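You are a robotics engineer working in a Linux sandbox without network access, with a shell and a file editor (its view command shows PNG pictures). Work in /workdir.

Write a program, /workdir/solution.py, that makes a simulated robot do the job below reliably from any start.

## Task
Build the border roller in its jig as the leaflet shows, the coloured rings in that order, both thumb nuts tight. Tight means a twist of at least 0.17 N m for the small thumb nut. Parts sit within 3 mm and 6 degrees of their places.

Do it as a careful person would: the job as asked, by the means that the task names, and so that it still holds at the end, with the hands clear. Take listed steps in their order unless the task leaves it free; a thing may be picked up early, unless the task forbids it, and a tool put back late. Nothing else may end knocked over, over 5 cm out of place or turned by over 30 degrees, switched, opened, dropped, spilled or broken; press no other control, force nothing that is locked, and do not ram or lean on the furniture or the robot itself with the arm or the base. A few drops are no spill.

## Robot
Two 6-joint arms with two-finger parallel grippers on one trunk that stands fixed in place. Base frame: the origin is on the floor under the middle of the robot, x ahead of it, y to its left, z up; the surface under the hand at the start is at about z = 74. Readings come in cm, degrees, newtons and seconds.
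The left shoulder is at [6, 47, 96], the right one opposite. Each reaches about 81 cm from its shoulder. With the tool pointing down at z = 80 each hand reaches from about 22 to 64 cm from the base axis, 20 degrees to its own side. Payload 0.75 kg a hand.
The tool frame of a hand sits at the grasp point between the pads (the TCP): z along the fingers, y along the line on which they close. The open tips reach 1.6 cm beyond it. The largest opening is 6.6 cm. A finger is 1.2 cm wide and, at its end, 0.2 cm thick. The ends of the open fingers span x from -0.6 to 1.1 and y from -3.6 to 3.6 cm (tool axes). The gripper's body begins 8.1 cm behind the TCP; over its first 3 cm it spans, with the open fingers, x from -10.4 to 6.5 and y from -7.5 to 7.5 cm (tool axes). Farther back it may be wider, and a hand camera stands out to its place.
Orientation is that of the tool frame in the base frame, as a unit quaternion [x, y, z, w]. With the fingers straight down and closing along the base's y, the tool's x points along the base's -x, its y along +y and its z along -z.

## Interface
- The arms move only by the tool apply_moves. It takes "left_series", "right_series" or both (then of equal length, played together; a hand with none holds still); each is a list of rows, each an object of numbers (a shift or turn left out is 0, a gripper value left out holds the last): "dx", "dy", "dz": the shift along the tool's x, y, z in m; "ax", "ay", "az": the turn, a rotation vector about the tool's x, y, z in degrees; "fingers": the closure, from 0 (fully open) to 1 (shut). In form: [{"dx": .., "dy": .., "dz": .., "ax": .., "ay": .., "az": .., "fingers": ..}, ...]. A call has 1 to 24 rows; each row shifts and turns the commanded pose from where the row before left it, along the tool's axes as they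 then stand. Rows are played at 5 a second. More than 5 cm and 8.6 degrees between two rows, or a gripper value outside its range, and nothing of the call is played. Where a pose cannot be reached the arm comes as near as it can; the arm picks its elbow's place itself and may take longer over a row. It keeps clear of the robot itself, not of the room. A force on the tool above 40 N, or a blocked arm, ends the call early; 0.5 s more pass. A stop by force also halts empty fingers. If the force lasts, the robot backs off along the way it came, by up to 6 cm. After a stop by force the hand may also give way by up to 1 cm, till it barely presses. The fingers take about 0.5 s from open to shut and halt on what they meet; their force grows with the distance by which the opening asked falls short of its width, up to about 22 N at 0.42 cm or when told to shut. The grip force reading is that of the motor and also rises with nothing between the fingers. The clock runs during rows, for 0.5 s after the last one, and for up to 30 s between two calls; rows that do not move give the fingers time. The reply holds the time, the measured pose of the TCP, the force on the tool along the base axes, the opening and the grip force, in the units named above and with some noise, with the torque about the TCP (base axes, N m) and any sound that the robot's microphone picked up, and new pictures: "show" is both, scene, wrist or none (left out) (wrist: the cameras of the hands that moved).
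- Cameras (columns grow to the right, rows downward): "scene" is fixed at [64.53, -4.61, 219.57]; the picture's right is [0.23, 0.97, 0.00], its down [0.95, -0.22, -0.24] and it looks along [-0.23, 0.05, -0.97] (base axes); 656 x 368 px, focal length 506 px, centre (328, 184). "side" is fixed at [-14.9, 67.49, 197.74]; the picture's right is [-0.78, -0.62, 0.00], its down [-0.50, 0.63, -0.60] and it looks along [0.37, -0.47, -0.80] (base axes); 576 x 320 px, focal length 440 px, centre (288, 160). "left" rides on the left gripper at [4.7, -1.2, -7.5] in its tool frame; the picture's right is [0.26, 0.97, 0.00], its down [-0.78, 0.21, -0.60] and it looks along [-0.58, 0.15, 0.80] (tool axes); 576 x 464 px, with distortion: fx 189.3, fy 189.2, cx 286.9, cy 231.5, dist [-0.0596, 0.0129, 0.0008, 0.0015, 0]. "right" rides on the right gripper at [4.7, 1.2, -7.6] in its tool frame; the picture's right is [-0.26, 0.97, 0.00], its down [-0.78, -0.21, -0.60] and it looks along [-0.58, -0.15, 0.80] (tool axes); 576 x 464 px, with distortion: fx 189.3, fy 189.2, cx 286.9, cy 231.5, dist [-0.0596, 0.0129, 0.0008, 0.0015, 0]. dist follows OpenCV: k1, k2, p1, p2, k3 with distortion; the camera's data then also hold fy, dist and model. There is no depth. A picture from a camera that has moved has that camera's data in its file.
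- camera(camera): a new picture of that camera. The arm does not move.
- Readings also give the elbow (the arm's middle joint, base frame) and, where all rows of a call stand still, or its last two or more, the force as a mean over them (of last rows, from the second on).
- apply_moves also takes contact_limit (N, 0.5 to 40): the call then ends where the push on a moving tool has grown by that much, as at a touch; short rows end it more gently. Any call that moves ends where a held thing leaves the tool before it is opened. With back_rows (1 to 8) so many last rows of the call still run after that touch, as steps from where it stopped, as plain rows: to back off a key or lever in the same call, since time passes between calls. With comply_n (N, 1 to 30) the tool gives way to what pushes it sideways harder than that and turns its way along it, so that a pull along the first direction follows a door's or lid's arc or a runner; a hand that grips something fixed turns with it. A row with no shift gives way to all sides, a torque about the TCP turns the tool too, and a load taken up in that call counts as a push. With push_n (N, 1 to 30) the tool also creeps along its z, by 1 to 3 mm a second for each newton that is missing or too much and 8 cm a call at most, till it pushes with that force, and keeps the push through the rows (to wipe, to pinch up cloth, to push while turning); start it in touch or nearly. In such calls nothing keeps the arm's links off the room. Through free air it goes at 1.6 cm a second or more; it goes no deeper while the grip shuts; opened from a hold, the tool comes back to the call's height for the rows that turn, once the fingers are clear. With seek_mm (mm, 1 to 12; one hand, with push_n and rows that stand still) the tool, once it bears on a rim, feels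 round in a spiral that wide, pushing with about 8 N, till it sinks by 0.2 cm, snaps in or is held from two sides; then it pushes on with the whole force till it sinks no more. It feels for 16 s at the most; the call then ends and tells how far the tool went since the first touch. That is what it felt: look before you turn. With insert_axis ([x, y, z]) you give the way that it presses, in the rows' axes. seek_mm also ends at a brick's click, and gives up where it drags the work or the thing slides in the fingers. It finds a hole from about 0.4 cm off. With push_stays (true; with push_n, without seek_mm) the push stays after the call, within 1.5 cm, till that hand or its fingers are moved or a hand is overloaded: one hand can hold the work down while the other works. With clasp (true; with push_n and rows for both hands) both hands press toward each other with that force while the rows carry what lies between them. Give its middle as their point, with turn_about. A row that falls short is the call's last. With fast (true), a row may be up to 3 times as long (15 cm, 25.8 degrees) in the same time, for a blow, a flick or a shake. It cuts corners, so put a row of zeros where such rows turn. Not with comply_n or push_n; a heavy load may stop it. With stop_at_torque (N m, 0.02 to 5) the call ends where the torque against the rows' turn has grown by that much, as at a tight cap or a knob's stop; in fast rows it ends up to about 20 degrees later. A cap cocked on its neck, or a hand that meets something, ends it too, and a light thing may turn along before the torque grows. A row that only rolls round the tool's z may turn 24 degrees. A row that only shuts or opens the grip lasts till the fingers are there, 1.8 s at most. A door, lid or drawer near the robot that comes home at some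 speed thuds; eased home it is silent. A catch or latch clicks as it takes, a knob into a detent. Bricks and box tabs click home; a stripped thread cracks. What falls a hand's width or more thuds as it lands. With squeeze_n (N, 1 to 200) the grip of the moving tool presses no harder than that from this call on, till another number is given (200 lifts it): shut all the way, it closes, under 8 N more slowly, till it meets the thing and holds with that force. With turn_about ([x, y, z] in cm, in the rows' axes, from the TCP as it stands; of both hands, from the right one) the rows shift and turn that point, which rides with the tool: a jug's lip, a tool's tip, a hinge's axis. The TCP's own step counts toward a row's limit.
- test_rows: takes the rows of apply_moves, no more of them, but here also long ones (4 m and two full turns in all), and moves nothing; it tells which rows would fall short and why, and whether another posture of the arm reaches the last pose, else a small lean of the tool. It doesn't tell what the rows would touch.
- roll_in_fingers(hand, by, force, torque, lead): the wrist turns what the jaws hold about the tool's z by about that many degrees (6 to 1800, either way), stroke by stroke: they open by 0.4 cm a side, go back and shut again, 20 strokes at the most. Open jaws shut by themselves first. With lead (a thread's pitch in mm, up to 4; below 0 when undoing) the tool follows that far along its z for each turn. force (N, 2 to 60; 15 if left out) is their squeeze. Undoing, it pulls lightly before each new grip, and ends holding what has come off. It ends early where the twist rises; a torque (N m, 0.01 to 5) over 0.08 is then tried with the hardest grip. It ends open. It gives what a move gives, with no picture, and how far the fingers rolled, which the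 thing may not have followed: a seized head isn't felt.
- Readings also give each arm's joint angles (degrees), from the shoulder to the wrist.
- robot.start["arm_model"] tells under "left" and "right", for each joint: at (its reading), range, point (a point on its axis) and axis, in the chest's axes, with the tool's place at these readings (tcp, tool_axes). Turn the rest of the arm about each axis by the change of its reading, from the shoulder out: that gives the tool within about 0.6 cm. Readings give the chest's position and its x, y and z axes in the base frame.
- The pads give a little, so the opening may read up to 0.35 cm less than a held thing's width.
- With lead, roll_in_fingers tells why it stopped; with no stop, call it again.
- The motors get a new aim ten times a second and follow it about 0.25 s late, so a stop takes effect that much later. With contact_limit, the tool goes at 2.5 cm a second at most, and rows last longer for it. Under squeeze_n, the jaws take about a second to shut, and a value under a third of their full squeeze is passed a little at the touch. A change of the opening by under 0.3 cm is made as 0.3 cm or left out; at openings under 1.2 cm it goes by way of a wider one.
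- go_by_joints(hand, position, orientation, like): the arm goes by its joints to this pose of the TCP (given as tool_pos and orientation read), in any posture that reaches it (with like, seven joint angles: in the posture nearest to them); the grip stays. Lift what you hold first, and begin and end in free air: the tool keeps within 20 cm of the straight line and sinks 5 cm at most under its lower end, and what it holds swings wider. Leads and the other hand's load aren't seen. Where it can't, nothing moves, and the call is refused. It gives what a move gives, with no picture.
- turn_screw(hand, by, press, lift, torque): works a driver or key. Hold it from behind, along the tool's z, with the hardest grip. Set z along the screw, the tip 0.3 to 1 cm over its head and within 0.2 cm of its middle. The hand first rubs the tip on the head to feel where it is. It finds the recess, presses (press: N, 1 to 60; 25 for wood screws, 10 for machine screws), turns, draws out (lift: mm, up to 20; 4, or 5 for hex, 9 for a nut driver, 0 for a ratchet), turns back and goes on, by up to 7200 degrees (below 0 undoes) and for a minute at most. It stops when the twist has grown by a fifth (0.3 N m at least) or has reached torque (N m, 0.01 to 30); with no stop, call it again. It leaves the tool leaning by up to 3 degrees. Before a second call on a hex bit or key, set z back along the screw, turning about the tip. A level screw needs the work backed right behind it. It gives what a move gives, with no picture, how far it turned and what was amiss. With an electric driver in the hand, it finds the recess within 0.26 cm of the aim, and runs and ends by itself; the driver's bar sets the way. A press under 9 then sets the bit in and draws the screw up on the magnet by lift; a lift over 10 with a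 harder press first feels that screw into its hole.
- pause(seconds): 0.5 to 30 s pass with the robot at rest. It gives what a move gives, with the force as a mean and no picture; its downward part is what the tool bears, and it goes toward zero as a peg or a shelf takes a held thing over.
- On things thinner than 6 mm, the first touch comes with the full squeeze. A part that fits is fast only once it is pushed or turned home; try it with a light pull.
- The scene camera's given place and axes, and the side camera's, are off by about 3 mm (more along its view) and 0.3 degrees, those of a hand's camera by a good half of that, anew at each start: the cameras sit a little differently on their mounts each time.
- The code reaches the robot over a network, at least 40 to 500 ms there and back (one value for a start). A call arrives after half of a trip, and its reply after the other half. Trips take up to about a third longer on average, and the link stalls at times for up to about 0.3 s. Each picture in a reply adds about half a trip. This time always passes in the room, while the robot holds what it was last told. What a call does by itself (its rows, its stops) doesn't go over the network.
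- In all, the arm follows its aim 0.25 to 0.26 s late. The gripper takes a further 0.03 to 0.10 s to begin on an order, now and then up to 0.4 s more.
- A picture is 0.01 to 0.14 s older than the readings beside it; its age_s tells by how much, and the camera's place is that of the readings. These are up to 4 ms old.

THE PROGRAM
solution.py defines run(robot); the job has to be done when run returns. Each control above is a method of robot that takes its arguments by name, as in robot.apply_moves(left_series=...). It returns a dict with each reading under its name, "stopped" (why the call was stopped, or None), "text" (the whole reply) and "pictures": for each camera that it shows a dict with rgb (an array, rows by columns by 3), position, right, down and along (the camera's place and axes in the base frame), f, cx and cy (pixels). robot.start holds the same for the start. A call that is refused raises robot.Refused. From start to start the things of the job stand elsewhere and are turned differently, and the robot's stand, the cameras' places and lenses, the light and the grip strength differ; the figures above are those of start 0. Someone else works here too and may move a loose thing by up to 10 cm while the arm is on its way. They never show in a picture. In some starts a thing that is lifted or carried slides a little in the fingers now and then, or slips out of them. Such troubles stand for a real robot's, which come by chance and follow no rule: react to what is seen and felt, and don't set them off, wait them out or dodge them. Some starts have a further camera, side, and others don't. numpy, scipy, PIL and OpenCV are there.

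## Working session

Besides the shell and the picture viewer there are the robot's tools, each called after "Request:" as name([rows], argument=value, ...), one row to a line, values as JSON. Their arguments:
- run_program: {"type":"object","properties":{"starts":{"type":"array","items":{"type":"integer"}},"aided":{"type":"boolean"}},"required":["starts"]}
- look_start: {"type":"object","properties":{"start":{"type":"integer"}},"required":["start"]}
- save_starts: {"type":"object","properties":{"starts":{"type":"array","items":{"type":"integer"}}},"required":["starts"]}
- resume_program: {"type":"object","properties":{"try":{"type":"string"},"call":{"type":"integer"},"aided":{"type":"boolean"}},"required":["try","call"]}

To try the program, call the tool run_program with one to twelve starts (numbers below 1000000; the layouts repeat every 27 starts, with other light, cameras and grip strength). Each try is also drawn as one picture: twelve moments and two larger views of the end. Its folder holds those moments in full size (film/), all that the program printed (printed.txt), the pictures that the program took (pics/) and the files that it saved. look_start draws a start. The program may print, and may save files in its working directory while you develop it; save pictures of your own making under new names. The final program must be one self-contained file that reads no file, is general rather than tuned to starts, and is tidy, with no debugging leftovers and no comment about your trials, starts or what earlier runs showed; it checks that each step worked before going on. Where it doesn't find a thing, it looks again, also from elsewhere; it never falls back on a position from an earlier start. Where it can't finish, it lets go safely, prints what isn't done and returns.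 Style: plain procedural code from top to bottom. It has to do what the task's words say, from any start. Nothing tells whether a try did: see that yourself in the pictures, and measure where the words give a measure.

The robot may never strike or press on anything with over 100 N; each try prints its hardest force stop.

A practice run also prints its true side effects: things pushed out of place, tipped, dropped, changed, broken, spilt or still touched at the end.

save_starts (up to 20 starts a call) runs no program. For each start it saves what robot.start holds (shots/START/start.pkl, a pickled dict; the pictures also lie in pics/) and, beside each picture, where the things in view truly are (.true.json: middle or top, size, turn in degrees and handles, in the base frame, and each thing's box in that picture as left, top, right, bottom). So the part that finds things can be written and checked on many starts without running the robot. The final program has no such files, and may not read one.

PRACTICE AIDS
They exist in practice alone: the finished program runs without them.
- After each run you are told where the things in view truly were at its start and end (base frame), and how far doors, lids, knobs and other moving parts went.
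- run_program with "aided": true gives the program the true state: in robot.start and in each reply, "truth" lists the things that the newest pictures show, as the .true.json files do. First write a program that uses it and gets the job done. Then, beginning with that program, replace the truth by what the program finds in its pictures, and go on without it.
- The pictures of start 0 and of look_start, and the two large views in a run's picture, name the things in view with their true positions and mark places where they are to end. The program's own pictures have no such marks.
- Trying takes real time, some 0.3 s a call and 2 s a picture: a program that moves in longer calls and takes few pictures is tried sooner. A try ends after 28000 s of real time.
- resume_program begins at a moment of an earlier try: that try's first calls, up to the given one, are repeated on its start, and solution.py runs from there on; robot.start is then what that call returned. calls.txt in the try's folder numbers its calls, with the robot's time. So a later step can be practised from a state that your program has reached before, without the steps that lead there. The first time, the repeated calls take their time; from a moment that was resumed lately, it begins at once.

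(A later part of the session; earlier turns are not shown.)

```bash
cd /workdir; cat src/a_kin.py src/d_arm.py src/e_move.py
```

```text
import numpy as np
import cv2
from scipy.spatial import ConvexHull
from scipy.spatial.transform import Rotation

EX, EY, EZ = np.eye(3)
SIDE = {'left': 1, 'right': -1}
UPPER_ARM = np.array([5.955, 0.0, 30.0])
FOREARM = 30.0
HAND = 19.99
JOINT_LOW = np.array([-170, -100, 24, -165, 8, -170.0])
JOINT_HIGH = np.array([170, 69.5, 165, 165, 122, 170.0])
S = {}


# ---------------------------------------------------------------- geometry

def rot(axis, degrees):
    return cv2.Rodrigues(np.asarray(axis, float) * np.radians(degrees))[0]


def rotvec(R):
    return np.degrees(Rotation.from_matrix(R).as_rotvec())


def pose(R=np.eye(3), p=(0, 0, 0)):
    T = np.eye(4)
    T[:3, :3], T[:3, 3] = R, p
    return T


def inv(T):
    return np.linalg.inv(T)


def squared(T):
    """The pose T with its axes made exactly square to each other."""
    u, _, vt = np.linalg.svd(T[:3, :3])
    return pose(u @ vt, T[:3, 3])


def apply(T, points):
    return np.asarray(points, float) @ T[:3, :3].T + T[:3, 3]


def shifted(T, by):
    return pose(T[:3, :3], T[:3, 3] + by)


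def unit(v):
    return v / np.maximum(np.linalg.norm(v, axis=-1, keepdims=True), 1e-9)


def wrap(angle, period=360.0):
    return (angle + period / 2) % period - period / 2


def leaning(heading, lean):
    """Tool orientation with level jaws whose fingers lean from straight down toward a heading."""
    return rot(EZ, heading) @ rot(EY, 180 - lean)


def heading_of(T):
    return np.degrees(np.arctan2(-T[0, 1], T[1, 1]))


def like_before(T, before, period):
    """The pose T turned about its own axis, as far as that changes nothing, to be nearest to an earlier one."""
    x = T[:3, :3].T @ before[:3, 0]
    turn = np.degrees(np.arctan2(x[1], x[0]))
    return T @ pose(rot(EZ, turn - wrap(turn, period) if period else turn))


def shoulder(hand):
    return np.array([6.0, 47.0 * SIDE[hand], 96.0])


def azimuth(hand, place):
    return np.degrees(np.arctan2(place[1] - shoulder(hand)[1], place[0] - shoulder(hand)[0]))


def links(hand, q):
    """Elbow, wrist and tool pose at the joint angles q."""
    s = SIDE[hand]
    R = rot(EZ, -s * q[0]) @ rot(EY, q[1])
    elbow = shoulder(hand) + R @ UPPER_ARM
    R = R @ rot(EY, q[2])
    wrist = elbow + FOREARM * R[:, 2]
    R = R @ rot(EZ, -s * q[3]) @ rot(EY, q[4]) @ rot(EZ, -s * q[5])
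    return elbow, wrist, pose(R, wrist + HAND * R[:, 2])


def fk(hand, q):
    return links(hand, q)[2]


def ik(hand, T):
    """Joint angles (elbow up) for a tool pose, or None beyond the arm's length."""
    s = SIDE[hand]
    w = T[:3, 3] - HAND * T[:3, 2] - shoulder(hand)
    upper = np.linalg.norm(UPPER_ARM)
    crank = np.degrees(np.arctan2(UPPER_ARM[0], UPPER_ARM[2]))
    c = (w @ w - upper ** 2 - FOREARM ** 2) / (2 * upper * FOREARM)
    if abs(c) > 1:
        return None
    bend = np.arccos(c)
    heading = np.degrees(np.arctan2(w[1], w[0]))
    q1 = np.degrees(np.arctan2(np.hypot(w[0], w[1]), w[2]) - np.arctan2(FOREARM * np.sin(bend), upper + FOREARM * c)) - crank
    q2 = np.degrees(bend) + crank
    M = (rot(EZ, heading) @ rot(EY, q1 + q2)).T @ T[:3, :3]
    q3, q4, q5 = np.degrees([np.arctan2(M[1, 2], M[0, 2]), np.arccos(np.clip(M[2, 2], -1, 1)), np.arctan2(M[2, 1], -M[2, 0])])
    return np.array([-s * heading, q1, q2, -s * q3, q4, -s * q5])


def read_joints(hand, reply):
    """Joint angles that fit all the readings of an arm, finer than the rounded angles alone."""
    q0 = np.delete(np.array(reply[hand + '_joint angles'], float), 2)
    R = Rotation.from_quat(reply[hand + '_orientation']).as_matrix()

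    def misfit(q):
        elbow, _, T = links(hand, q)
        return np.concatenate([(q - q0) / 0.035, (T[:3, 3] - reply[hand + '_tool_pos']) / 0.007,
                               (elbow - reply[hand + '_elbow']) / 0.012, rotvec(T[:3, :3] @ R.T) / 0.07])
    r = misfit(q0)
    J = np.stack([(misfit(q0 + 0.01 * e) - r) / 0.01 for e in np.eye(6)], 1)
    return q0 - np.linalg.lstsq(J, r, rcond=None)[0]


# ---------------------------------------------------------------- the arms' errors

# Joint offsets (6), bending of shoulder, elbow and wrist (3), shift and turn of the arm's stand (6) and of its camera (6).
ERROR_SPREAD = np.array([2.5] * 6 + [0.3] * 3 + [1.0, 1.0, 0.6, 0.4, 0.4, 0.6] + [0.15] * 3 + [0.25] * 3)
FINGER = np.array([(x, y, z) for x, z, thick in [(-0.3, 1.75, 0.4), (1.0, 1.75, 0.4), (3.2, -5.2, 2.5), (3.2, -8, 2.5), (-1.3, -8, 2.5), (-1.3, -5.8, 2.5)]
                   for y in (-0.1, thick)])


def levers(hand, q):
    """How far elbow, wrist and tool stand out from the shoulder."""
    elbow, wrist, T = links(hand, q)
    out = unit((wrist - shoulder(hand)) * [1, 1, 0])
    return (np.array([elbow, wrist, T[:3, 3]]) - shoulder(hand)) @ out


def bending(hand, q, errors):
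    elbow, wrist, tool = levers(hand, q)
    return errors[:6] + np.array([0, errors[6] * (wrist - 45), errors[7] * (wrist - elbow - 25), 0, errors[8] * (tool - wrist), 0]) / 10


def stand(hand, errors):
    R = rot(errors[12:15], 1)
    return pose(R, shoulder(hand) + errors[9:12] - R @ shoulder(hand))


def tool_pose(hand, q=None, errors=None):
    """Where the tool truly is at the joint readings q."""
    q = S[hand]['q'] if q is None else q
    errors = S[hand]['errors'] if errors is None else errors
    return stand(hand, errors) @ fk(hand, q + bending(hand, q, errors))


def joints_for(hand, T):
    """Joint readings at which the tool truly has a pose, or None out of reach."""
    errors = S[hand]['errors']
    true = ik(hand, inv(stand(hand, errors)) @ T)
    if true is None:
        return None
    q = true - bending(hand, true - errors[:6], errors)
    q = true - bending(hand, q, errors)
    return q if np.all(q > JOINT_LOW) and np.all(np.maximum(q, true) < JOINT_HIGH) else None


def eye_pose(view, errors):
    return tool_pose(view['hand'], view['q'], errors) @ nudged(view['mount'], errors[15:])


def hand_view(hand, reply):
    picture, q = reply['pictures'][hand], read_joints(hand, reply)
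    view = make_view(picture, None)
    view.update(hand=hand, q=q, mount=inv(fk(hand, q)) @ camera_pose(picture), width=reply[hand + '_width'])
    view['T'] = eye_pose(view, S[hand]['errors'])
    back = inv(view['T']) @ tool_pose(hand, q)
    view['fingers'] = [ConvexHull(apply(back, (FINGER + [0, view['width'] / 2, 0]) * [1, s, 1])).equations for s in (1, -1)]
    return view


def rim_misfits(view, reach):
    """Offsets of the board's outline, found from afar as the step from wood to something else."""
    corners = BOARD_HALF * [[1, 1], [-1, 1], [-1, -1], [1, -1], [1, 1]]
    flat = np.concatenate([np.linspace(a, b, int(np.linalg.norm(b - a)))[1:-1] for a, b in zip(corners, corners[1:])])
    outward = np.c_[np.sign(flat) * (np.abs(flat) >= BOARD_HALF), np.zeros(len(flat))]
    points = apply(S['board'], np.c_[flat, np.zeros(len(flat))])
    seen = sample(view, points[None])[1][0] & (np.linalg.norm(points - view['T'][:3, 3], axis=1) < 60)
    if seen.sum() < 4:
        return np.zeros((0, 6)), np.zeros(0), np.zeros(0)
    points, outward = points[seen], outward[seen] @ S['board'][:3, :3].T
    uv = project(view, points)
    normals = unit(project(view, points + 0.01 * np.cross(EZ, outward)) - uv)[:, ::-1] * [1, -1]
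    normals *= np.sign(((project(view, points + 0.01 * outward) - uv) * normals).sum(1))[:, None]
    offsets = np.arange(-reach - 5, reach + 6)
    at = (uv[:, None] + offsets[None, :, None] * normals[:, None]).astype(np.float32)
    colour = np.log(cv2.remap(view['img'], at[..., 0], at[..., 1], cv2.INTER_LINEAR) + 3) - wood_colour(view)
    wood = likeness(colour, (-1.2, 0.5, 0, 0, 0.12))
    other = (1 - wood) * (colour[..., 1] > -1.3)
    step = np.stack([wood[:, k - 5:k].mean(1) * other[:, k + 1:k + 6].mean(1) for k in range(5, len(offsets) - 5)], 1)
    return slopes(view, points, uv, normals, S['board'][:3, 3]), offsets[5 + np.argmax(step, 1)], step.max(1) ** 2


def calibrate(hand, views, things, reaches):
    """Fits the arm's errors, and the poses of things (shapes, pose, spread), to its camera's pictures."""
    count = len(ERROR_SPREAD)
    poses = [T for _, T, _ in things]
    spread = np.concatenate([ERROR_SPREAD] + [s for _, _, s in things] + [[0.05] * 3 + [0.12] * 3] * len(views))
    slack = np.zeros((len(views), 6))
    match = 0.0
    for reach in reaches:
        errors, rows = S[hand]['errors'], []
        for k, view in enumerate(views):
            eye = eye_pose(view, errors)
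            view['T'] = nudged(eye, slack[k])
            lever = np.stack([between(eye, eye_pose(view, errors + 0.01 * e)) / 0.01 for e in np.eye(count)], 1)
            others = [(shapes, T) for (shapes, _, _), T in zip(things, poses)] + [(HANDLE, S['frame'])]
            seen = [(None, S['board'], rim_misfits(view, reach))] if not things else [
                (i, T, edge_misfits(view, things[i][0], T, others, reach)) for i, T in enumerate(poses)
                if np.linalg.norm(T[:3, 3] - eye[:3, 3]) < 45 or things[i][0] is BOARD]
            for i, T, (J, offset, weight) in seen:
                by_eye = -np.c_[J[:, :3], J[:, 3:] + np.radians(np.cross(T[:3, 3] - eye[:3, 3], J[:, :3]))]
                row = np.zeros((len(J), len(spread)))
                row[:, :count] = by_eye @ lever
                row[:, count + 6 * (len(things) + k):][:, :6] = by_eye
                if i is not None:
                    row[:, count + 6 * i:][:, :6] = J
                rows.append((row, offset, weight))
        J, offset, weight = map(np.concatenate, zip(*rows))
        gone = np.concatenate([errors] + [between(first, T) for (_, first, _), T in zip(things, poses)] + list(slack))
        step = robust_step(J, offset, weight / max(1, reach / 3) ** 2, gone, spread, reach)
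        S[hand]['errors'] = errors + step[:count]
        poses = [nudged(T, s) for T, s in zip(poses, step[count:].reshape(-1, 6))]
        slack += step[count:].reshape(-1, 6)[len(things):]
        match = (weight * (np.abs(offset - J @ step) < 0.4 * reach)).sum() / (weight.sum() + 10)
    for k, view in enumerate(views):
        view['T'] = nudged(eye_pose(view, S[hand]['errors']), slack[k])
    return poses, match

# ---------------------------------------------------------------- moving

FULL_OPENING = 6.59


class Trouble(Exception):
    """A step did not go as planned."""


def lag(hand, q, way):
    """How far the joints come to rest off their aims, by sag and friction, after moving each way."""
    load = levers(hand, q) @ [1.05, 1.16, 0.34] / 30
    sag = np.array([0, 0.5 + 0.22 * load, 0.4, 0, 0.12, 0])
    play = np.array([0.06, 0.27 * load, 0.33, 0.15, 0.18, 0.15])
    return sag - way * play + S[hand]['learnt'][0] + way * S[hand]['learnt'][1]


def note(reply):
    for hand in SIDE:
        if hand + '_joint angles' in reply:
            S[hand].update(q=read_joints(hand, reply), width=reply[hand + '_width'], twist=reply[hand + '_wrist_torque'][2])
    return reply


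def take_aim(hand):
    """Sets the arm's commanded pose to where it rests, which makes that pose known and ends any push."""
    arm = S[hand]
    arm.update(aim=arm['q'] - lag(hand, arm['q'], 0), way=np.zeros(6))
    T = fk(hand, arm['aim'])
    try:
        note(S['robot'].go_by_joints(hand=hand, position=T[:3, 3].tolist(), orientation=Rotation.from_matrix(T[:3, :3]).as_quat().tolist(),
                                     like=np.insert(arm['aim'], 2, 0).tolist()))
    except S['robot'].Refused:
        arm['aim'] = arm['q']


def holds(hand, kind):
    return -0.55 < S[hand]['width'] - KINDS[kind]['width'] < 0.35


def send(hand, aims, opening=None, show=False, **options):
    """Plays joint aims, one to a row; the fingers get their new opening with the first."""
    arm, rows = S[hand], []
    for aim in aims:
        start = arm['aim']
        step = inv(fk(hand, start)) @ fk(hand, aim)
        parts = int(max(np.linalg.norm(step[:3, 3]) / 4.5, np.linalg.norm(rotvec(step[:3, :3])) / 8)) + 1
        for part in range(1, parts + 1):
            last, arm['aim'] = arm['aim'], start + (aim - start) * part / parts
            step = inv(fk(hand, last)) @ fk(hand, arm['aim'])
            rows.append(dict(zip(('dx', 'dy', 'dz', 'ax', 'ay', 'az'), np.r_[step[:3, 3] / 100, rotvec(step[:3, :3])].round(8).tolist())))
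    if opening is not None:
        rows[0]['fingers'] = float(np.clip(1 - opening / FULL_OPENING, 0, 1))
        arm['shut'] = opening == 0
    while rows:
        batch, rows = rows[:24], rows[24:]
        pictures = {'show': 'wrist'} if show and not rows else {}
        reply = note(S['robot'].apply_moves(**{hand + '_series': batch}, **pictures, **options))
        if reply['stopped'] or options:
            take_aim(hand)
        if arm['part'] and not holds(hand, arm['part']['kind']):
            raise Trouble('the %s has slipped in the %s hand' % (arm['part']['kind'], hand))
        if reply['stopped'] and not options:
            raise Trouble('the %s arm was stopped: %s' % (hand, reply['stopped']))
    return reply


def aims_for(hand, path):
    """Aims that take the joints through the readings of a path, with their sag and friction allowed for."""
    arm = S[hand]
    aim, at, way, aims = arm['aim'], arm['q'], arm['way'], []
    for k, q in enumerate(path):
        ahead = path[min(k + 2, len(path) - 1)]
        going = np.where(np.abs(ahead - at) > [0.04, 0.05, 0.05, 0.15, 0.15, 0.15], np.sign(ahead - at), 0)
        turned = np.where(going != 0, going, way)
        if k == 0 and np.any(turned[:3] != way[:3]):
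            aims.append(np.where(turned != way, aim + 0.8 * (at - lag(hand, at, turned) - aim), aim))
        aim, at, way = np.where(going != 0, q - lag(hand, q, turned), aim), np.where(going != 0, q, at), turned
        aims.append(aim)
    arm['way'] = way
    return aims


def follow(hand, path, opening=None, show=False):
    """Takes the joints along a path and learns from where they came to rest."""
    arm = S[hand]
    if any(q is None for q in path):
        raise Trouble('a pose is beyond the reach of the %s arm' % hand)
    moved, aims = np.abs(np.array(path) - arm['q']).max(0) > 0.25, aims_for(hand, path)
    reply = send(hand, aims + aims[-1:] * (2 if show else 0), opening, show)
    if not arm['touching']:
        miss = np.clip(arm['q'] - arm['aim'] - lag(hand, arm['q'], arm['way']), -1, 1) * moved
        arm['learnt'] += np.array([0.2 * miss, 0.12 * miss * arm['way']])
    return hand_view(hand, reply) if show else None


def eased(count):
    """Shares of a way, row by row, that start and end gently."""
    t = np.arange(1, count + 1) / count
    return 0.35 * t + 0.65 * t * t * (3 - 2 * t)


def line(hand, A, B, pace):
    """Joint readings along the straight line between two tool poses, None where it leaves the reach."""
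    step = between(A, B)
    count = int(max(np.linalg.norm(step[:3]) / pace, np.linalg.norm(step[3:]) / 5)) + 1
    return [joints_for(hand, nudged(A, step * share)) for share in eased(count)]


def arc(hand, a, b):
    """Joint readings along the even swing of all joints from a to b."""
    length = np.linalg.norm(fk(hand, a)[:3, 3] - fk(hand, b)[:3, 3])
    return [a + (b - a) * share for share in eased(int(max(length / 2.8, np.abs(b - a).max() / 6)) + 1)]


def glide(hand, T, pace=1.2, show=False):
    return follow(hand, line(hand, tool_pose(hand), T, pace), show=show)


def lift(hand, height, pace=1.2, show=False):
    return glide(hand, shifted(tool_pose(hand), height * EZ), pace, show)


def trim(hand, shift, share=1.0):
    """Shifts the tool by a little with the three big joints, whose steps are the finest."""
    q, p = S[hand]['q'], tool_pose(hand)[:3, 3]
    J = np.stack([(tool_pose(hand, q + 0.01 * e)[:3, 3] - p) / 0.01 for e in np.eye(6)[:3]], 1)
    return q + share * np.r_[np.linalg.solve(J.T @ J + 0.003 * np.eye(3), J.T @ shift), 0, 0, 0]


def settle(hand, T, within, tries=4):
    """Corrects the tool's pose by the readings till it is within a distance of T."""
    for _ in range(tries):
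        miss = between(tool_pose(hand), T)
        if np.linalg.norm(miss[3:]) > 1.2:
            glide(hand, T)
        elif np.linalg.norm(miss[:3]) > within:
            follow(hand, [trim(hand, miss[:3], 0.8)])
        else:
            break


def look(hand):
    return hand_view(hand, send(hand, [S[hand]['aim']], show=True))


def set_fingers(hand, opening):
    send(hand, [S[hand]['aim']] * 2, opening)


# ---------------------------------------------------------------- keeping clear

def corners(x, y, z):
    return np.array([(a, b, c) for a in x for b in y for c in z], float)


# The rail of the fingers, the camera, the motor, the wrist, and the box on the hand's back.
HAND_BODY = [ConvexHull(corners(*ranges)) for ranges in [
    ((-2.3, 2.3), (-7.6, 7.6), (-10.6, -7.9)), ((2.3, 6.7), (-2.6, 2.6), (-10, -7.5)), ((-4, 3.2), (-2.2, 2.2), (-14, -9)),
    ((-3.8, 3.8), (-3.8, 3.8), (-23, -13.5)), ((-12.6, -4), (-3.6, 3.6), (-15.2, -10.2))]]


def hand_pieces(opening):
    """The fingers and the body of a hand as convex hulls in the tool's axes."""
    profile = [(-0.2, 1.6, 0.3), (0.8, 1.6, 0.3), (3.2, -4.4, 2.3), (2.4, -8, 2.3), (-2.4, -8, 2.3), (-3, -4.4, 2.3)]
    finger = np.array([(x, opening / 2 + y, z) for x, z, thick in profile for y in (0, thick)])
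    return [ConvexHull(finger), ConvexHull(finger * [1, -1, 1])] + HAND_BODY


def load_piece(part, grip):
    """The hull of a held part in the tool's axes."""
    return ConvexHull(apply(grip, outline(KINDS[part['kind']]['shapes'], np.zeros(3), 1.5)[0]))


def obstacles(but=None):
    """Points on everything that stands on the board, on its rim, and on the leaflet and the tub behind it."""
    wall = [(20.5 + 0.27 * z * (y > -36), y, z) for y in np.arange(-60, 45, 2.0) for z in np.arange(2, 30 if y > -36 else 13, 2.0)]
    top = lattice(pose(p=-0.55 * EZ), BOARD_HALF, 0.5)
    things = [apply(T, outline(shapes, np.array([-30.0, 0, 0]), 0.6)[0]) for shapes, T in bodies(but)]
    return np.concatenate(things + [apply(S['board'], np.r_[wall, top[0], top[-1], top[:, 0], top[:, -1]])])


def clearance(pieces, T, points):
    """About how far the pieces of a hand at the pose T keep from some points."""
    local = apply(inv(T), points[np.linalg.norm(points - T[:3, 3], axis=1) < 22])
    if not len(local):
        return 9.0
    return min((local @ p.equations[:, :3].T + p.equations[:, 3]).max(1).min() for p in pieces)


def height_over_board(pieces, T):
    """How far the lowest corner of some pieces keeps above the board or the table."""
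    points = apply(inv(S['board']) @ T, np.concatenate([p.points for p in pieces]))
    return (points[:, 2] + BOARD_THICK * (np.abs(points[:, :2]) > BOARD_HALF + 0.1).any(1)).min()


def travel(hand, T, opening=None, show=False):
    """Goes to a pose in free air by the lowest way that keeps clear of everything."""
    arm = S[hand]
    pieces = hand_pieces(max(arm['width'], opening or 0)) + ([load_piece(arm['part'], arm['grip'])] if arm['part'] else [])
    points, here = obstacles(), tool_pose(hand)

    def room(pose_):
        return min(clearance(pieces, pose_, points), height_over_board(pieces, pose_) + 0.5)
    best = (-9, None)
    near = np.linalg.norm((T - here)[:2, 3]) < 5
    for level in S['board'][2, 3] + np.array([0] * int(near) + [8] * (not loose('core')) + [13, 16, 19, 21, 24, 27]):
        for back in (0, 5):
            tops = [shifted(P, max(level - P[2, 3], 0) * EZ + back * (level > P[2, 3]) * unit((shoulder(hand) - P[:3, 3]) * [1, 1, 0])) for P in (here, T)]
            up, down = line(hand, here, tops[0], 2.2), line(hand, tops[1], T, 2.0)
            over = joints_for(hand, tops[1])
            if any(q is None for q in up + down + [over]):
                continue
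            across = arc(hand, up[-1], over)
            ends = [min(room(P), 2.0) for P in (here, T)]
            spare = min([room(tool_pose(hand, q)) - 2.0 for q in across[1:-1]]
                        + [room(tool_pose(hand, q)) - end + 0.3 for path, end in zip((up, down), ends) for q in path])
            if spare > best[0]:
                best = (spare, up * (len(up) > 1) + across + down * (len(down) > 1))
            break
        if best[0] >= 0:
            break
    if best[0] < -1.2:
        raise Trouble('no clear way for the %s arm' % hand)
    return follow(hand, best[1], opening, show)
```

```bash
cd /workdir; cat src/f_survey.py src/g_work.py
```

```text
# ---------------------------------------------------------------- looking round

# Places over the board (x, y toward the hand's own side) from which a hand looks, with its heading and lean.
LOOKOUTS = [(-12, 30, -15, 0), (-1, 28, -40, 25), (-2, 21, -80, 10), (-13, 14, -10, 0), (-4, 10, -15, 25), (-9, 3, -65, 15), (0, 6, -50, 30)]
MORE_LOOKOUTS = [(-8, 34, 10, 10), (-14, 22, -45, 5), (-6, 16, -100, 15), (4, 34, -10, 20), (3, 18, -20, 30), (-18, 6, -30, 0)]


def park(hand):
    """Takes a hand to its own side, where it hides nothing and is not in the other's way."""
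    T = pose(leaning(-15 * SIDE[hand], 10), (33, 52 * SIDE[hand], 101))
    if 'frame' in S:
        travel(hand, T)
    else:
        follow(hand, arc(hand, S[hand]['q'], joints_for(hand, T)))


def use(hand):
    """Sends the other hand out of the way before this one works."""
    other = 'left' if hand == 'right' else 'right'
    if abs(tool_pose(other)[1, 3]) < 45:
        park(other)


def scene_view():
    picture = S['robot'].camera(camera='scene')['pictures']['scene']
    return make_view(picture, camera_pose(picture))


def lookout(hand, x, y, heading, lean):
    """A pose high over a place of the board, leaning as much more as the reach needs."""
    side = SIDE[hand]
    for more in range(0, 45, 5):
        T = S['board'] @ pose(leaning(heading * side, lean + more), (x, y * side, 21.5))
        q = joints_for(hand, T)
        if q is not None and q[2] > 40:
            return T
    return None


def look_round(hand, places):
    use(hand)
    poses = [lookout(hand, *place) for place in places]
    return [travel(hand, T, FULL_OPENING, show=True) for T in poses if T is not None]


def learn_arm(hand):
    """Pictures of the board from several postures, with the arm's errors fitted to the board's outline in them."""
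    views = look_round(hand, LOOKOUTS)
    for _ in range(2):
        if calibrate(hand, views, [], (30, 20, 10, 5, 3))[1] > 0.7:
            return views
        views += look_round(hand, MORE_LOOKOUTS)
        S[hand]['errors'] = np.zeros(len(ERROR_SPREAD))
    raise Trouble('the %s hand does not make out the board' % hand)


def list_parts(views):
    """Adds the parts that are not known yet, the surest first, and tells whether all are known now."""
    def missing(kind):
        return sum(p['kind'] == kind for p in S['parts']) < KINDS[kind]['count']
    found = [(merit, kind, T) for kind in filter(missing, KINDS) for T, merit in find_parts(views, kind, bodies())]
    for merit, kind, T in sorted(found, key=lambda f: -f[0]):
        if merit > 0.22 and missing(kind) and all(np.linalg.norm(p['T'][:2, 3] - T[:2, 3]) > 2 for p in loose()):
            S['parts'].append({'kind': kind, 'T': T, 'state': 'loose'})
    return not any(map(missing, KINDS))


def search(place):
    """Looks round a place, and then over the whole table, till all parts are known again."""
    hand = 'left' if place[1] > S['board'][1, 3] + 2 else 'right'
    side, views = SIDE[hand], []
    x, y, _ = apply(inv(S['board']), place)
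    for heading in azimuth(hand, place) + np.array([0, -50, 50]):
        views += look_round(hand, [(x - 10 * np.cos(np.radians(heading)), side * (y - 10 * np.sin(np.radians(heading))), side * heading, 0)])
        if views and list_parts(views):
            return
    for places in (LOOKOUTS, MORE_LOOKOUTS):
        for hand in sorted(SIDE, key=lambda h: -SIDE[h] * side):
            views += look_round(hand, places)
            if list_parts(views):
                return


def survey():
    """Finds the board, the errors of both arms and the parts."""
    for hand in SIDE:
        take_aim(hand)
        park(hand)
    for _ in range(3):
        S['board'] = find_board(scene_view(), 74.0)
        if S['board'] is not None:
            break
    else:
        raise Trouble('the board is not to be seen')
    S.update(jig=S['board'], frame=S['board'] @ FRAME_IN_JIG @ pose(rot(EX, 1.4), 0.14 * EZ))
    views = {hand: learn_arm(hand) for hand in ('right', 'left')}
    list_parts(views['left'] + views['right'])
    for hand in ('right', 'left'):
        things = [(BOARD, S['board'], [1e-3] * 6), (JIG, S['board'], [1e-3] * 6), (FRAME, S['frame'], [0.1, 0.1, 0.1, 1, 1, 1])]
        things += [(KINDS[p['kind']]['shapes'], p['T'], [0.2, 0.2, 0.03, 0.2, 0.2, 3]) for p in S['parts']]
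        poses = calibrate(hand, views[hand], things, (3, 2))[0]
        S['frame'] = poses[2]
        for part, T in zip(S['parts'], poses[3:]):
            part['T'] = T


# ---------------------------------------------------------------- measuring the work in the jig

ORDER = ['bush', 'core', 'black ring', 'red ring', 'yellow ring', 'green ring', 'yellow ring', 'red ring', 'black ring', 'end disc', 'bush',
         'side plate', 'nut', 'nut']
PIVOT = pose(p=(0, -5.5, 1.0))
CORE_FOOT = BASE + KINDS['bush']['height']
CORE_TOP = CORE_FOOT + 8.5
NUT_TIGHT = SHOULDER + KINDS['side plate']['height']
NUT_LOOSE = NUT_TIGHT + 0.6


def keyed(kind):
    """Whether a part has the square hole that goes on the core."""
    return KINDS[kind]['period'] == 90 and kind != 'core'


def free_turn(kind):
    """The steps in which a part may be turned in its place; 0 where any turn will do."""
    return KINDS[kind]['period'] * (kind != 'core')


def next_seat(kind):
    """Where the next part belongs, in the frame's axes."""
    if kind == 'side plate':
        return pose(p=(0, STUD[1] / 2, SHOULDER))
    if kind == 'nut':
        return pose(p=(0, 0 if fitted('nut') else STUD[1], NUT_LOOSE))
    level = BASE + sum(KINDS[p['kind']]['height'] for p in fitted())
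    return fitted('core')[0]['seat'] @ pose(p=(level - CORE_FOOT) * EZ) if keyed(kind) else pose(p=level * EZ)


def catch_levels(kind):
    """The heights in the frame of the edges that a part may catch on."""
    return [CORE_TOP] if keyed(kind) else [THREAD_TOP] + [SHOULDER] * (kind in ('bush', 'core'))


def over_seat(part):
    """Whether a part that is not fitted yet is on the axle or the stud that it goes on."""
    return np.linalg.norm((inv(S['frame']) @ part['T'] - next_seat(part['kind']))[:2, 3]) < 1.2


def move_frame(T):
    S['frame'] = squared(T)
    for part in fitted():
        part['T'] = S['frame'] @ part['seat']


def move_core(seat):
    """Puts the core, with the rings on it, at a pose in the frame."""
    change = seat @ inv(fitted('core')[0]['seat'])
    for part in fitted():
        if KINDS[part['kind']]['period'] == 90:
            part['seat'] = squared(change @ part['seat'])
    move_frame(S['frame'])


def move_board(T):
    """Puts the board, with the loose parts on it, at a new pose."""
    change = T @ inv(S['board'])
    for part in loose():
        if overhang(part['T'][:2, 3]) < 0:
            part['T'] = change @ part['T']
    S['board'] = T


def placed(parts):
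    return [(KINDS[p['kind']]['shapes'], p['T']) for p in parts]


def fit_work(view, others):
    """Fits the jig, the frame in it and the core on the frame, each within its play, and tells how well they match."""
    cores = fitted('core')
    spread = np.array([0.4, 0.4, 0.1, 0.08, 0.08, 0.4] + [0.04, 0.08, 0.015, 0.15 if cores else 0.6, 0.15, 1.5]
                      + [0.012, 0.012, 0.005, 0.1, 0.1, 20] * len(cores))
    for core in cores:
        starts = [core['T'] @ pose(rot(EZ, turn)) for turn in range(-15, 16, 3)]
        T = best_shift([view], KINDS['core']['shapes'], starts, shifts(0.2, 0.1), bodies() + others)
        move_core(inv(S['frame']) @ like_before(core['T'], T, 0))
    for reach in (6, 4, 3, 2, 2):
        chain = [([(JIG, S['jig'])], S['jig']), ([(FRAME, S['frame'])] + placed(fitted('side plate')), S['frame'] @ PIVOT)]
        chain += [(placed(p for p in fitted() if KINDS[p['kind']]['period'] == 90), core['T']) for core in cores]
        guesses = [S['board'], S['jig'] @ FRAME_IN_JIG @ PIVOT @ pose(rot(EX, 0.0 if cores else 1.2))]
        guesses += [like_before(S['frame'] @ pose(p=CORE_FOOT * EZ), core['T'], 0) for core in cores]
        rows = []
        for k, (things, _) in enumerate(chain):
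            for shapes, T in things:
                J, offset, weight = edge_misfits(view, shapes, T, bodies() + others, reach)
                blocks = [np.c_[J[:, :3], J[:, 3:] + np.radians(np.cross((T - at)[:3, 3], J[:, :3]))] * (i <= k) for i, (_, at) in enumerate(chain)]
                rows.append((np.hstack(blocks), offset, weight, np.full(len(J), 0.3 if shapes[0]['half'][0] > 2.5 else 1.0)))
        J, offset, weight, share = map(np.concatenate, zip(*rows))
        step = robust_step(J, offset, weight * share, np.concatenate([between(guess, at) for guess, (_, at) in zip(guesses, chain)]), spread, reach)
        moves = [nudged(at, s) @ inv(at) for (_, at), s in zip(chain, step.reshape(-1, 6))]
        for core in cores:
            move_core(inv(S['frame']) @ moves[2] @ core['T'])
        S['jig'] = moves[0] @ S['jig']
        move_frame(moves[0] @ moves[1] @ S['frame'])
    return (weight * share * np.exp(-0.5 * ((offset - J @ step) / 0.6) ** 2)).sum() / (share.sum() + 8)


def see_held(hand, view, others=()):
    """Measures how the part sits in the fingers, also after it has slid in them."""
    arm, tool = S[hand], tool_pose(hand, view['q'])
    shapes, before, spread = KINDS[arm['part']['kind']]['shapes'], tool @ arm['grip'], (0.15, 0.15, 0.15, 2, 2, 2)
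    T, match = fit([view], shapes, before, spread, others)
    if match < 0.6:
        starts = [tool @ pose(rot(EY, tilt), 1.2 * EZ) @ pose(p=-1.2 * EZ) @ arm['grip'] for tilt in range(-30, 31, 5)]
        steps = shifts(1.0, 0.1)[:, :2] @ np.c_[tool[:3, [0, 2]].T, np.zeros((2, 3))]
        slid, better = fit([view], shapes, best_shift([view], shapes, starts, steps, others), spread, others)
        T, match = (slid, better) if better > match + 0.1 else (T, match)
    change = between(arm['grip'], inv(tool) @ T)
    steady = np.linalg.norm(change[:3]) < 0.1 and np.linalg.norm(change[3:]) < 2
    arm['grip'] = nudged(arm['grip'], change * (0.4 if steady else 1.0))
    arm['part']['T'] = tool @ arm['grip']
    return match


def see_work(hand, view):
    """Measures the held part and the work in the jig in one picture, and searches wider where the work has moved."""
    arm = S[hand]
    if arm['part']:
        see_held(hand, view, bodies())
    held = placed([arm['part']] if arm['part'] else [])
    jig, frame, cores = S['jig'], S['frame'], [core['seat'] for core in fitted('core')]

    def fit_from(shift):
        S['jig'] = shifted(jig, shift)
        move_frame(shifted(frame, shift))
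        for seat in cores:
            move_core(seat)
        return fit_work(view, held)
    steps = shifts(1.5, 0.1)
    scores = sum(shift_scores(view, shapes, T, steps, bodies() + held)[0] for shapes, T in [(JIG, jig), (FRAME, frame)] + placed(fitted()))
    starts = [np.zeros(3), steps[np.argmax(scores), :3]]
    matches = [fit_from(shift) for shift in starts[:1 + (np.linalg.norm(starts[1]) > 0.15)]]
    if len(matches) > 1 and matches[1] < matches[0] + 0.02:
        fit_from(starts[0])
    if max(matches) < 0.25:
        S['astray'] = True
        raise Trouble('the frame is not where it was')
    slid = (S['jig'] - S['board'])[:3, 3] * [1, 1, 0]
    if np.linalg.norm(slid) > 0.5:
        move_board(shifted(S['board'], slid))
    return max(matches)


def fit_upright(view, part, starts, steps):
    """Pose and match of a part that stands near one of some poses on the frame."""
    shapes, others = KINDS[part['kind']]['shapes'], bodies(part)
    return fit([view], shapes, best_shift([view], shapes, starts, steps, others), (0.05, 0.05, 0.2, 0.5, 0.5, 3), others, (3, 2, 2))


def find_on_axle(part, view):
    """Pose and match of a part that is on its seat, stuck above it or caught on an edge."""
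    kind = part['kind']
    seat = like_before(S['frame'] @ next_seat(kind), part['T'], free_turn(kind))
    room = catch_levels(kind)[-1] - next_seat(kind)[2, 3]
    upward = shifts(0, 1, np.arange(-0.3, 0.31, 0.05))
    T, match = fit_upright(view, part, [seat], upward)
    stuck = fit_upright(view, part, [seat @ pose(p=h * EZ) for h in np.arange(0.6, room + 0.3, 0.6)], upward)
    caught = fit_upright(view, part, [seat @ pose(rot(EZ, turn), room * EZ) for turn in range(-40, 41, 10)], shifts(0.4, 0.1))
    higher = max(stuck, caught, key=lambda f: f[1])
    return higher if higher[1] > match + 0.1 else (T, match)


def find_board_again():
    """Finds the board, with all that stands on it, from the scene camera."""
    for hand in SIDE:
        park(hand)
    T = find_board(scene_view(), 74.0)
    if T is None:
        raise Trouble('the board is not to be seen')
    move_board(T)
    S.update(jig=T, astray=False)
    move_frame(T @ FRAME_IN_JIG)
```

```bash
cd /workdir; cat src/h_handle.py
```

```text
# ---------------------------------------------------------------- choosing how to take a part

TIP_HEIGHT = {'core': 4.0, 'nut': 0.45, 'green ring': 0.3, 'side plate': 0.1}
DRAG_DEPTH = 0.4


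def grasp(kind, heading, lean):
    """The tool's pose in a part's axes, with the pads on its middle and the tips just above its foot."""
    R = leaning(heading, lean)
    pad = np.array([0.35 + 0.3 * min(lean / 25, 1), 0, 1.6])
    lowest = (R @ ([0.8, 0, 1.6] - pad))[2]
    return pose(R, (TIP_HEIGHT.get(kind, 0.15) - lowest) * EZ - R @ pad)


def wide(kind):
    return min(KINDS[kind]['width'] + (0.9 if kind == 'nut' else 1.4), FULL_OPENING)


def ease(hand, T):
    """From 1 for an easy posture down to 0 at a joint's limit, the full stretch or a straight wrist."""
    q = joints_for(hand, T)
    if q is None:
        return -1.0
    high = JOINT_HIGH - np.maximum(q, q + bending(hand, q, S[hand]['errors']))
    spare = (q[2] - 26) / 14, (q[4] - 10) / 14, (140 - abs(q[3])) / 70, (165 - abs(q[5])) / 40, high[1] / 5, high[2] / 12, high[4] / 12
    return min(*spare, 1.0) - (abs(q[3]) + abs(q[5])) / 900


def rate(hand, T, rise, pieces, points):
    """How easy and how clear a pose and the way straight up from it are."""
    merit = ease(hand, T)
    if merit <= 0 or height_over_board(pieces, T) < 0:
        return -1.0
    merit = min(merit, ease(hand, shifted(T, rise * EZ)))
    return min([merit] + [clearance(pieces, shifted(T, h * EZ), points) / 0.7 for h in np.linspace(0, rise, 3) if merit > 0])


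def grasps(hand, part, leans, points):
    """The grasps that a hand can use on a part, each with its merit."""
    kind, pieces = part['kind'], hand_pieces(wide(part['kind']))
    headings = {'core': [(90 * k + d, abs(d) / 50) for k in range(4) for d in (-18, -9, 0, 9, 18)],
                'side plate': [(90, 0), (270, 0)]}.get(kind, [(heading, 0) for heading in range(0, 360, 4 if kind == 'nut' else 6)])
    options = [(shifted(grasp(kind, heading, lean), higher * EZ), askew + higher / 2 + max(lean - 30, 0) / 100)
               for lean in leans for heading, askew in headings for higher in ((0, 0.3) if kind == 'nut' else (0,))]
    rated = [(rate(hand, part['T'] @ G, 5, pieces, points) * (1 - flaw), G) for G, flaw in options]
    return [(merit, G) for merit, G in rated if merit > 0]


def release_level(kind, G):
    """How low in the frame a part is carried: to its seat, or till the hand's body nears the top of the axle."""
    return max(THREAD_TOP - G[2, 3] + 7.0 / G[2, 2], next_seat(kind)[2, 3] + 0.15)


def best_turn(hand, part, G):
    """Merit and pose of the best way in which a part, held by a grasp, can be let down to its seat."""
    kind, seat = part['kind'], next_seat(part['kind'])
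    pieces, points = hand_pieces(KINDS[kind]['width'] + 0.8), obstacles(part)
    low = max(release_level(kind, G), seat[2, 3] + 0.5)
    turns = np.arange(0, 360, free_turn(kind)) if free_turn(kind) else np.arange(-90, 91, 10) - heading_of(G)
    options = [S['frame'] @ seat @ pose(rot(EZ, turn)) for turn in turns]
    return max(((rate(hand, shifted(T, (low - seat[2, 3]) * EZ) @ G, THREAD_TOP + 0.8 - low, pieces, points), T) for T in options), key=lambda o: o[0])


def plan_fitting(parts):
    """The best part, hand and grasp to bring one of some like parts straight to its seat, with its merit."""
    best = (0.0, None, None, None)
    for part in parts:
        for hand in SIDE:
            options = grasps(hand, part, (30, 40, 50) if part['kind'] in ('side plate', 'nut') else (30, 38), obstacles(part))
            for merit, G in sorted(options, key=lambda o: -o[0]):
                if merit > best[0]:
                    merit = min(merit, best_turn(hand, part, G)[0] * (G[2, 2] / -0.87))
                    best = max(best, (merit, part, hand, G), key=lambda b: b[0])
    return best


def plan_moving(part, points):
    """The best hand and grasp just to pick a part up, with its merit."""
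    leans = range(10, 61, 5) if part['kind'] == 'nut' else range(10, 51, 10)
    options = [(merit, hand, G) for hand in SIDE for merit, G in grasps(hand, part, leans, points)]
    return max(options, key=lambda o: o[0], default=(0.0, None, None))


def handiness(hand, kind, T, points):
    """How well a hand can take a part that lies at a pose, when it comes about straight from its shoulder."""
    pieces, facing = hand_pieces(wide(kind)), azimuth(hand, T[:3, 3])
    if kind == 'side plate':
        return max(rate(hand, T @ grasp(kind, heading, 40), 5, pieces, points) for heading in (90, 270))
    return np.median([rate(hand, shifted(grasp(kind, facing + d, 30), T[:3, 3]), 5, pieces, points) for d in (-30, 0, 30)])


def free_spot(hand, part, G):
    """A pose on the board, clear of all else, where this hand can put a part and the one nearest to its seat take it."""
    kind, points = part['kind'], np.r_[obstacles(part), roller_points()]
    taker = min(SIDE, key=lambda h: np.linalg.norm((S['frame'] @ next_seat(kind))[:3, 3] - shoulder(h)))
    pieces, best = hand_pieces(wide(kind)), (-1.0, None)
    for spot in lattice(S['board'], BOARD_HALF - 4, 2.0).reshape(-1, 3):
        gap = np.linalg.norm(points[:, :2] - spot[:2], axis=1).min() - max(KINDS[kind]['radius'], 3.8 * (kind == 'side plate'))
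        bound = min(gap / 2.5, 1.0) - np.linalg.norm(spot - S['frame'][:3, 3]) / 100
        for d in (0, -20, 20, -40, 40, -60, 60):
            T = pose(rot(EZ, azimuth(hand, spot) + d - heading_of(G)), spot)
            merit = min(bound, rate(hand, T @ G, 5, pieces, points)) if bound > max(best[0], 0) else -1
            if merit > max(best[0], 0):
                best = max(best, (min(merit, max(handiness(taker, kind, T, points), merit / 10)), T), key=lambda b: b[0])
    if best[1] is None:
        raise Trouble('no free spot for the ' + kind)
    return best[1]


def roller_points():
    """Points on the roller as it will stand when it is built."""
    return apply(S['frame'], np.concatenate([outline([cylinder(2.65, (z, z + 1))], np.zeros(3), 0.6)[0] for z in range(2, 10, 2)]))


def plan_drag(part):
    """Hand, tool pose and shift by which the shut fingertips, set in a part's hole, draw it to where it can be taken."""
    kind, points, pieces = part['kind'], obstacles(part), hand_pieces(0)
    info, place = KINDS[kind], part['T'][:3, 3]
    low, built = points[points[:, 2] < place[2] + info['height'] + 0.3, :2], np.r_[points, roller_points()]
    ways = []
    for way in (length * rot(EZ, turn) @ EX for turn in range(0, 360, 15) for length in (2, 4, 6.5, 9, 12)):
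        path = place[:2] + np.linspace(0.2, 1, 8)[:, None] * way[:2]
        free = np.linalg.norm(low - path[:, None], axis=2).min() > info['radius'] + 0.3
        if free and all((overhang(xy) < -0.5) == (overhang(place[:2]) < 0) for xy in path):
            poses = [(hand, shifted(grasp(kind, azimuth(hand, place + way) + d, lean), place + way))
                     for hand in SIDE for d in range(-45, 46, 15) for lean in (30, 45)]
            ways.append((max(rate(hand, T, 5, hand_pieces(wide(kind)), built) for hand, T in poses) - np.linalg.norm(way) / 40, way))
    starts, tips = [], corners((-0.1, 0.7), (0,), (1.6,))
    for hand in SIDE:
        for R in (leaning(azimuth(hand, place) + d, lean) @ rot(EZ, roll)
                  for d in range(-40, 41, 5) for lean in range(24, 57, 4) for roll in range(-120, 121, 10)):
            T = pose(R, place + (info['height'] - DRAG_DEPTH) * EZ - min(tips @ R.T, key=lambda tip: tip[2]))
            starts.append((rate(hand, T, 4, pieces, points) * (0.5 - 0.6 * R[2, 2]), hand, T))
    best = (0.0, None, None, None)
    for merit, hand, T in sorted(starts, key=lambda s: -s[0])[:30]:
        for gain, way in sorted(ways, key=lambda w: -w[0]):
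            if min(merit, gain) > best[0]:
                along = [rate(hand, shifted(T, share * way), 3, pieces, points) for share in (0.25, 0.5, 0.75, 1)]
                best = max(best, (min(merit, gain, *along), hand, T, way), key=lambda b: b[0])
    return best


# ---------------------------------------------------------------- taking and putting down

def lose(part):
    """Strikes a part off the list, so that it is searched for from where it was last."""
    S.update(parts=[p for p in S['parts'] if p is not part], missed=part['T'][:3, 3])


def see_again(part, view):
    """Measures a loose part anew where it was last seen."""
    kind, before, others = part['kind'], part['T'], bodies(part)
    T, match = find_on_axle(part, view) if over_seat(part) else fit_loose([view], kind, before[:2, 3], others, 0.8)
    if match < 0.55 and not over_seat(part):
        spots = [xy for xy, _ in colour_spots([view], kind) if 0.5 < np.linalg.norm(xy - before[:2, 3]) < 4]
        T, match = max([(T, match)] + [fit_loose([view], kind, xy, others, 0.8) for xy in spots], key=lambda f: f[1])
    if match < 0.26:
        lose(part)
        raise Trouble('the %s is not where it was' % kind)
    part['T'] = like_before(T, before, KINDS[kind]['period'])
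    change = between(before, part['T'])
    if np.linalg.norm(change[:2]) > 1.2 or abs(change[5]) > 15:
        raise Trouble('the %s has moved' % kind)
    return match


def let_go(hand):
    """Opens the fingers a little; the part that they held counts as loose where it is."""
    arm = S[hand]
    part, arm['part'] = arm['part'], None
    if part:
        part.update(state='loose', T=tool_pose(hand) @ arm['grip'])
    set_fingers(hand, min(max(arm['width'], 2.0) + 1.1, FULL_OPENING))
    arm['touching'] = False


def take(hand, part, G):
    """Grips a part and lifts it a little."""
    kind, arm = part['kind'], S[hand]
    use(hand)
    see_again(part, travel(hand, shifted(part['T'] @ G, (5.5 if kind == 'core' else 4.5) * EZ), wide(kind), show=True))
    take_aim(hand)
    hover = KINDS[kind]['height'] + 0.9
    see_again(part, glide(hand, shifted(part['T'] @ G, hover * EZ), show=True))
    goal = part['T'] @ G
    settle(hand, shifted(goal, hover * EZ), 0.25, 2)
    glide(hand, shifted(goal, 0.25 * EZ), 0.5)
    settle(hand, goal, 0.1)
    grip = inv(tool_pose(hand)) @ part['T']
    if np.linalg.norm((tool_pose(hand) - goal)[:3, 3]) < 0.35:
        set_fingers(hand, 0)
    if not holds(hand, kind):
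        let_go(hand)
        lift(hand, 4)
        raise Trouble('the fingers missed the ' + kind)
    grip[1, 3] = 0
    if kind in ('core', 'side plate'):
        grip = grip @ pose(rot(EZ, wrap(heading_of(inv(grip)), 90)))
    arm.update(part=part, grip=grip)
    part['state'] = 'held'
    see_held(hand, lift(hand, 3, show=True))


def put_down(hand, T):
    """Sets the held part down on the board, lets go and looks where it lies."""
    arm = S[hand]
    part = arm['part']
    see_held(hand, travel(hand, shifted(T, 2.5 * EZ) @ inv(arm['grip']), show=True))
    goal = T @ inv(arm['grip'])
    glide(hand, shifted(goal, 0.3 * EZ), 0.6)
    arm['touching'] = True
    settle(hand, goal, 0.12, 2)
    let_go(hand)
    see_again(part, lift(hand, 5, show=True))


def drag(part, hand, T, way):
    """Draws a part along the board with the shut fingertips in its hole."""
    arm, reach = S[hand], shifted(T, -part['T'][:3, 3])

    def over(height):
        return shifted(reach, part['T'][:3, 3] + height * EZ)
    use(hand)
    see_again(part, travel(hand, over(3.5), 0, show=True))
    take_aim(hand)
    see_again(part, glide(hand, over(1.5), show=True))
    settle(hand, over(DRAG_DEPTH + 0.35), 0.1)
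    arm['touching'] = True
    glide(hand, over(0), 0.3)
    part['T'] = shifted(part['T'], way)
    glide(hand, over(0), 0.6)
    view = lift(hand, 3.5, show=True)
    arm['touching'] = False
    see_again(part, view)


def relocate(part):
    """Takes a part to a free spot or, where no hand can grip it, draws it out of its corner."""
    kind = part['kind']
    merit, hand, G = plan_moving(part, obstacles(part))
    if merit < 0.3 and kind not in ('core', 'side plate', 'nut') and not over_seat(part):
        better, *how = plan_drag(part)
        if better > merit:
            drag(part, *how)
            return
    if hand is None:
        raise Trouble('the %s is out of reach' % kind)
    spot = free_spot(hand, part, G)
    take(hand, part, G)
    put_down(hand, spot)
    part['relaid'] = True


def hemmed_in():
    """The loose parts that lie so close behind the jig that no hand could take them once the roller stands."""
    near = [p for p in loose() if np.linalg.norm((p['T'] - S['frame'])[:2, 3]) < 20 and not over_seat(p)]
    return [p for p in near if plan_moving(p, np.r_[obstacles(p), roller_points()])[0] < 0.45]


def fetch(kind):
    """Gets a part of a kind into a hand that can bring it to its seat, by way of a free spot if need be."""
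    if not loose(kind):
        search(S['board'][:3, 3])
    if not loose(kind):
        raise Trouble('no %s is to be seen' % kind)
    for _ in range(3):
        merit, part, hand, G = plan_fitting(loose(kind))
        if part and (merit > 0.55 or part.pop('relaid', False) or over_seat(part)):
            take(hand, part, G)
            return hand
        relocate(max(loose(kind), key=lambda p: plan_moving(p, obstacles(p))[0]))
    raise Trouble('no hand can bring the %s to its place' % kind)
```

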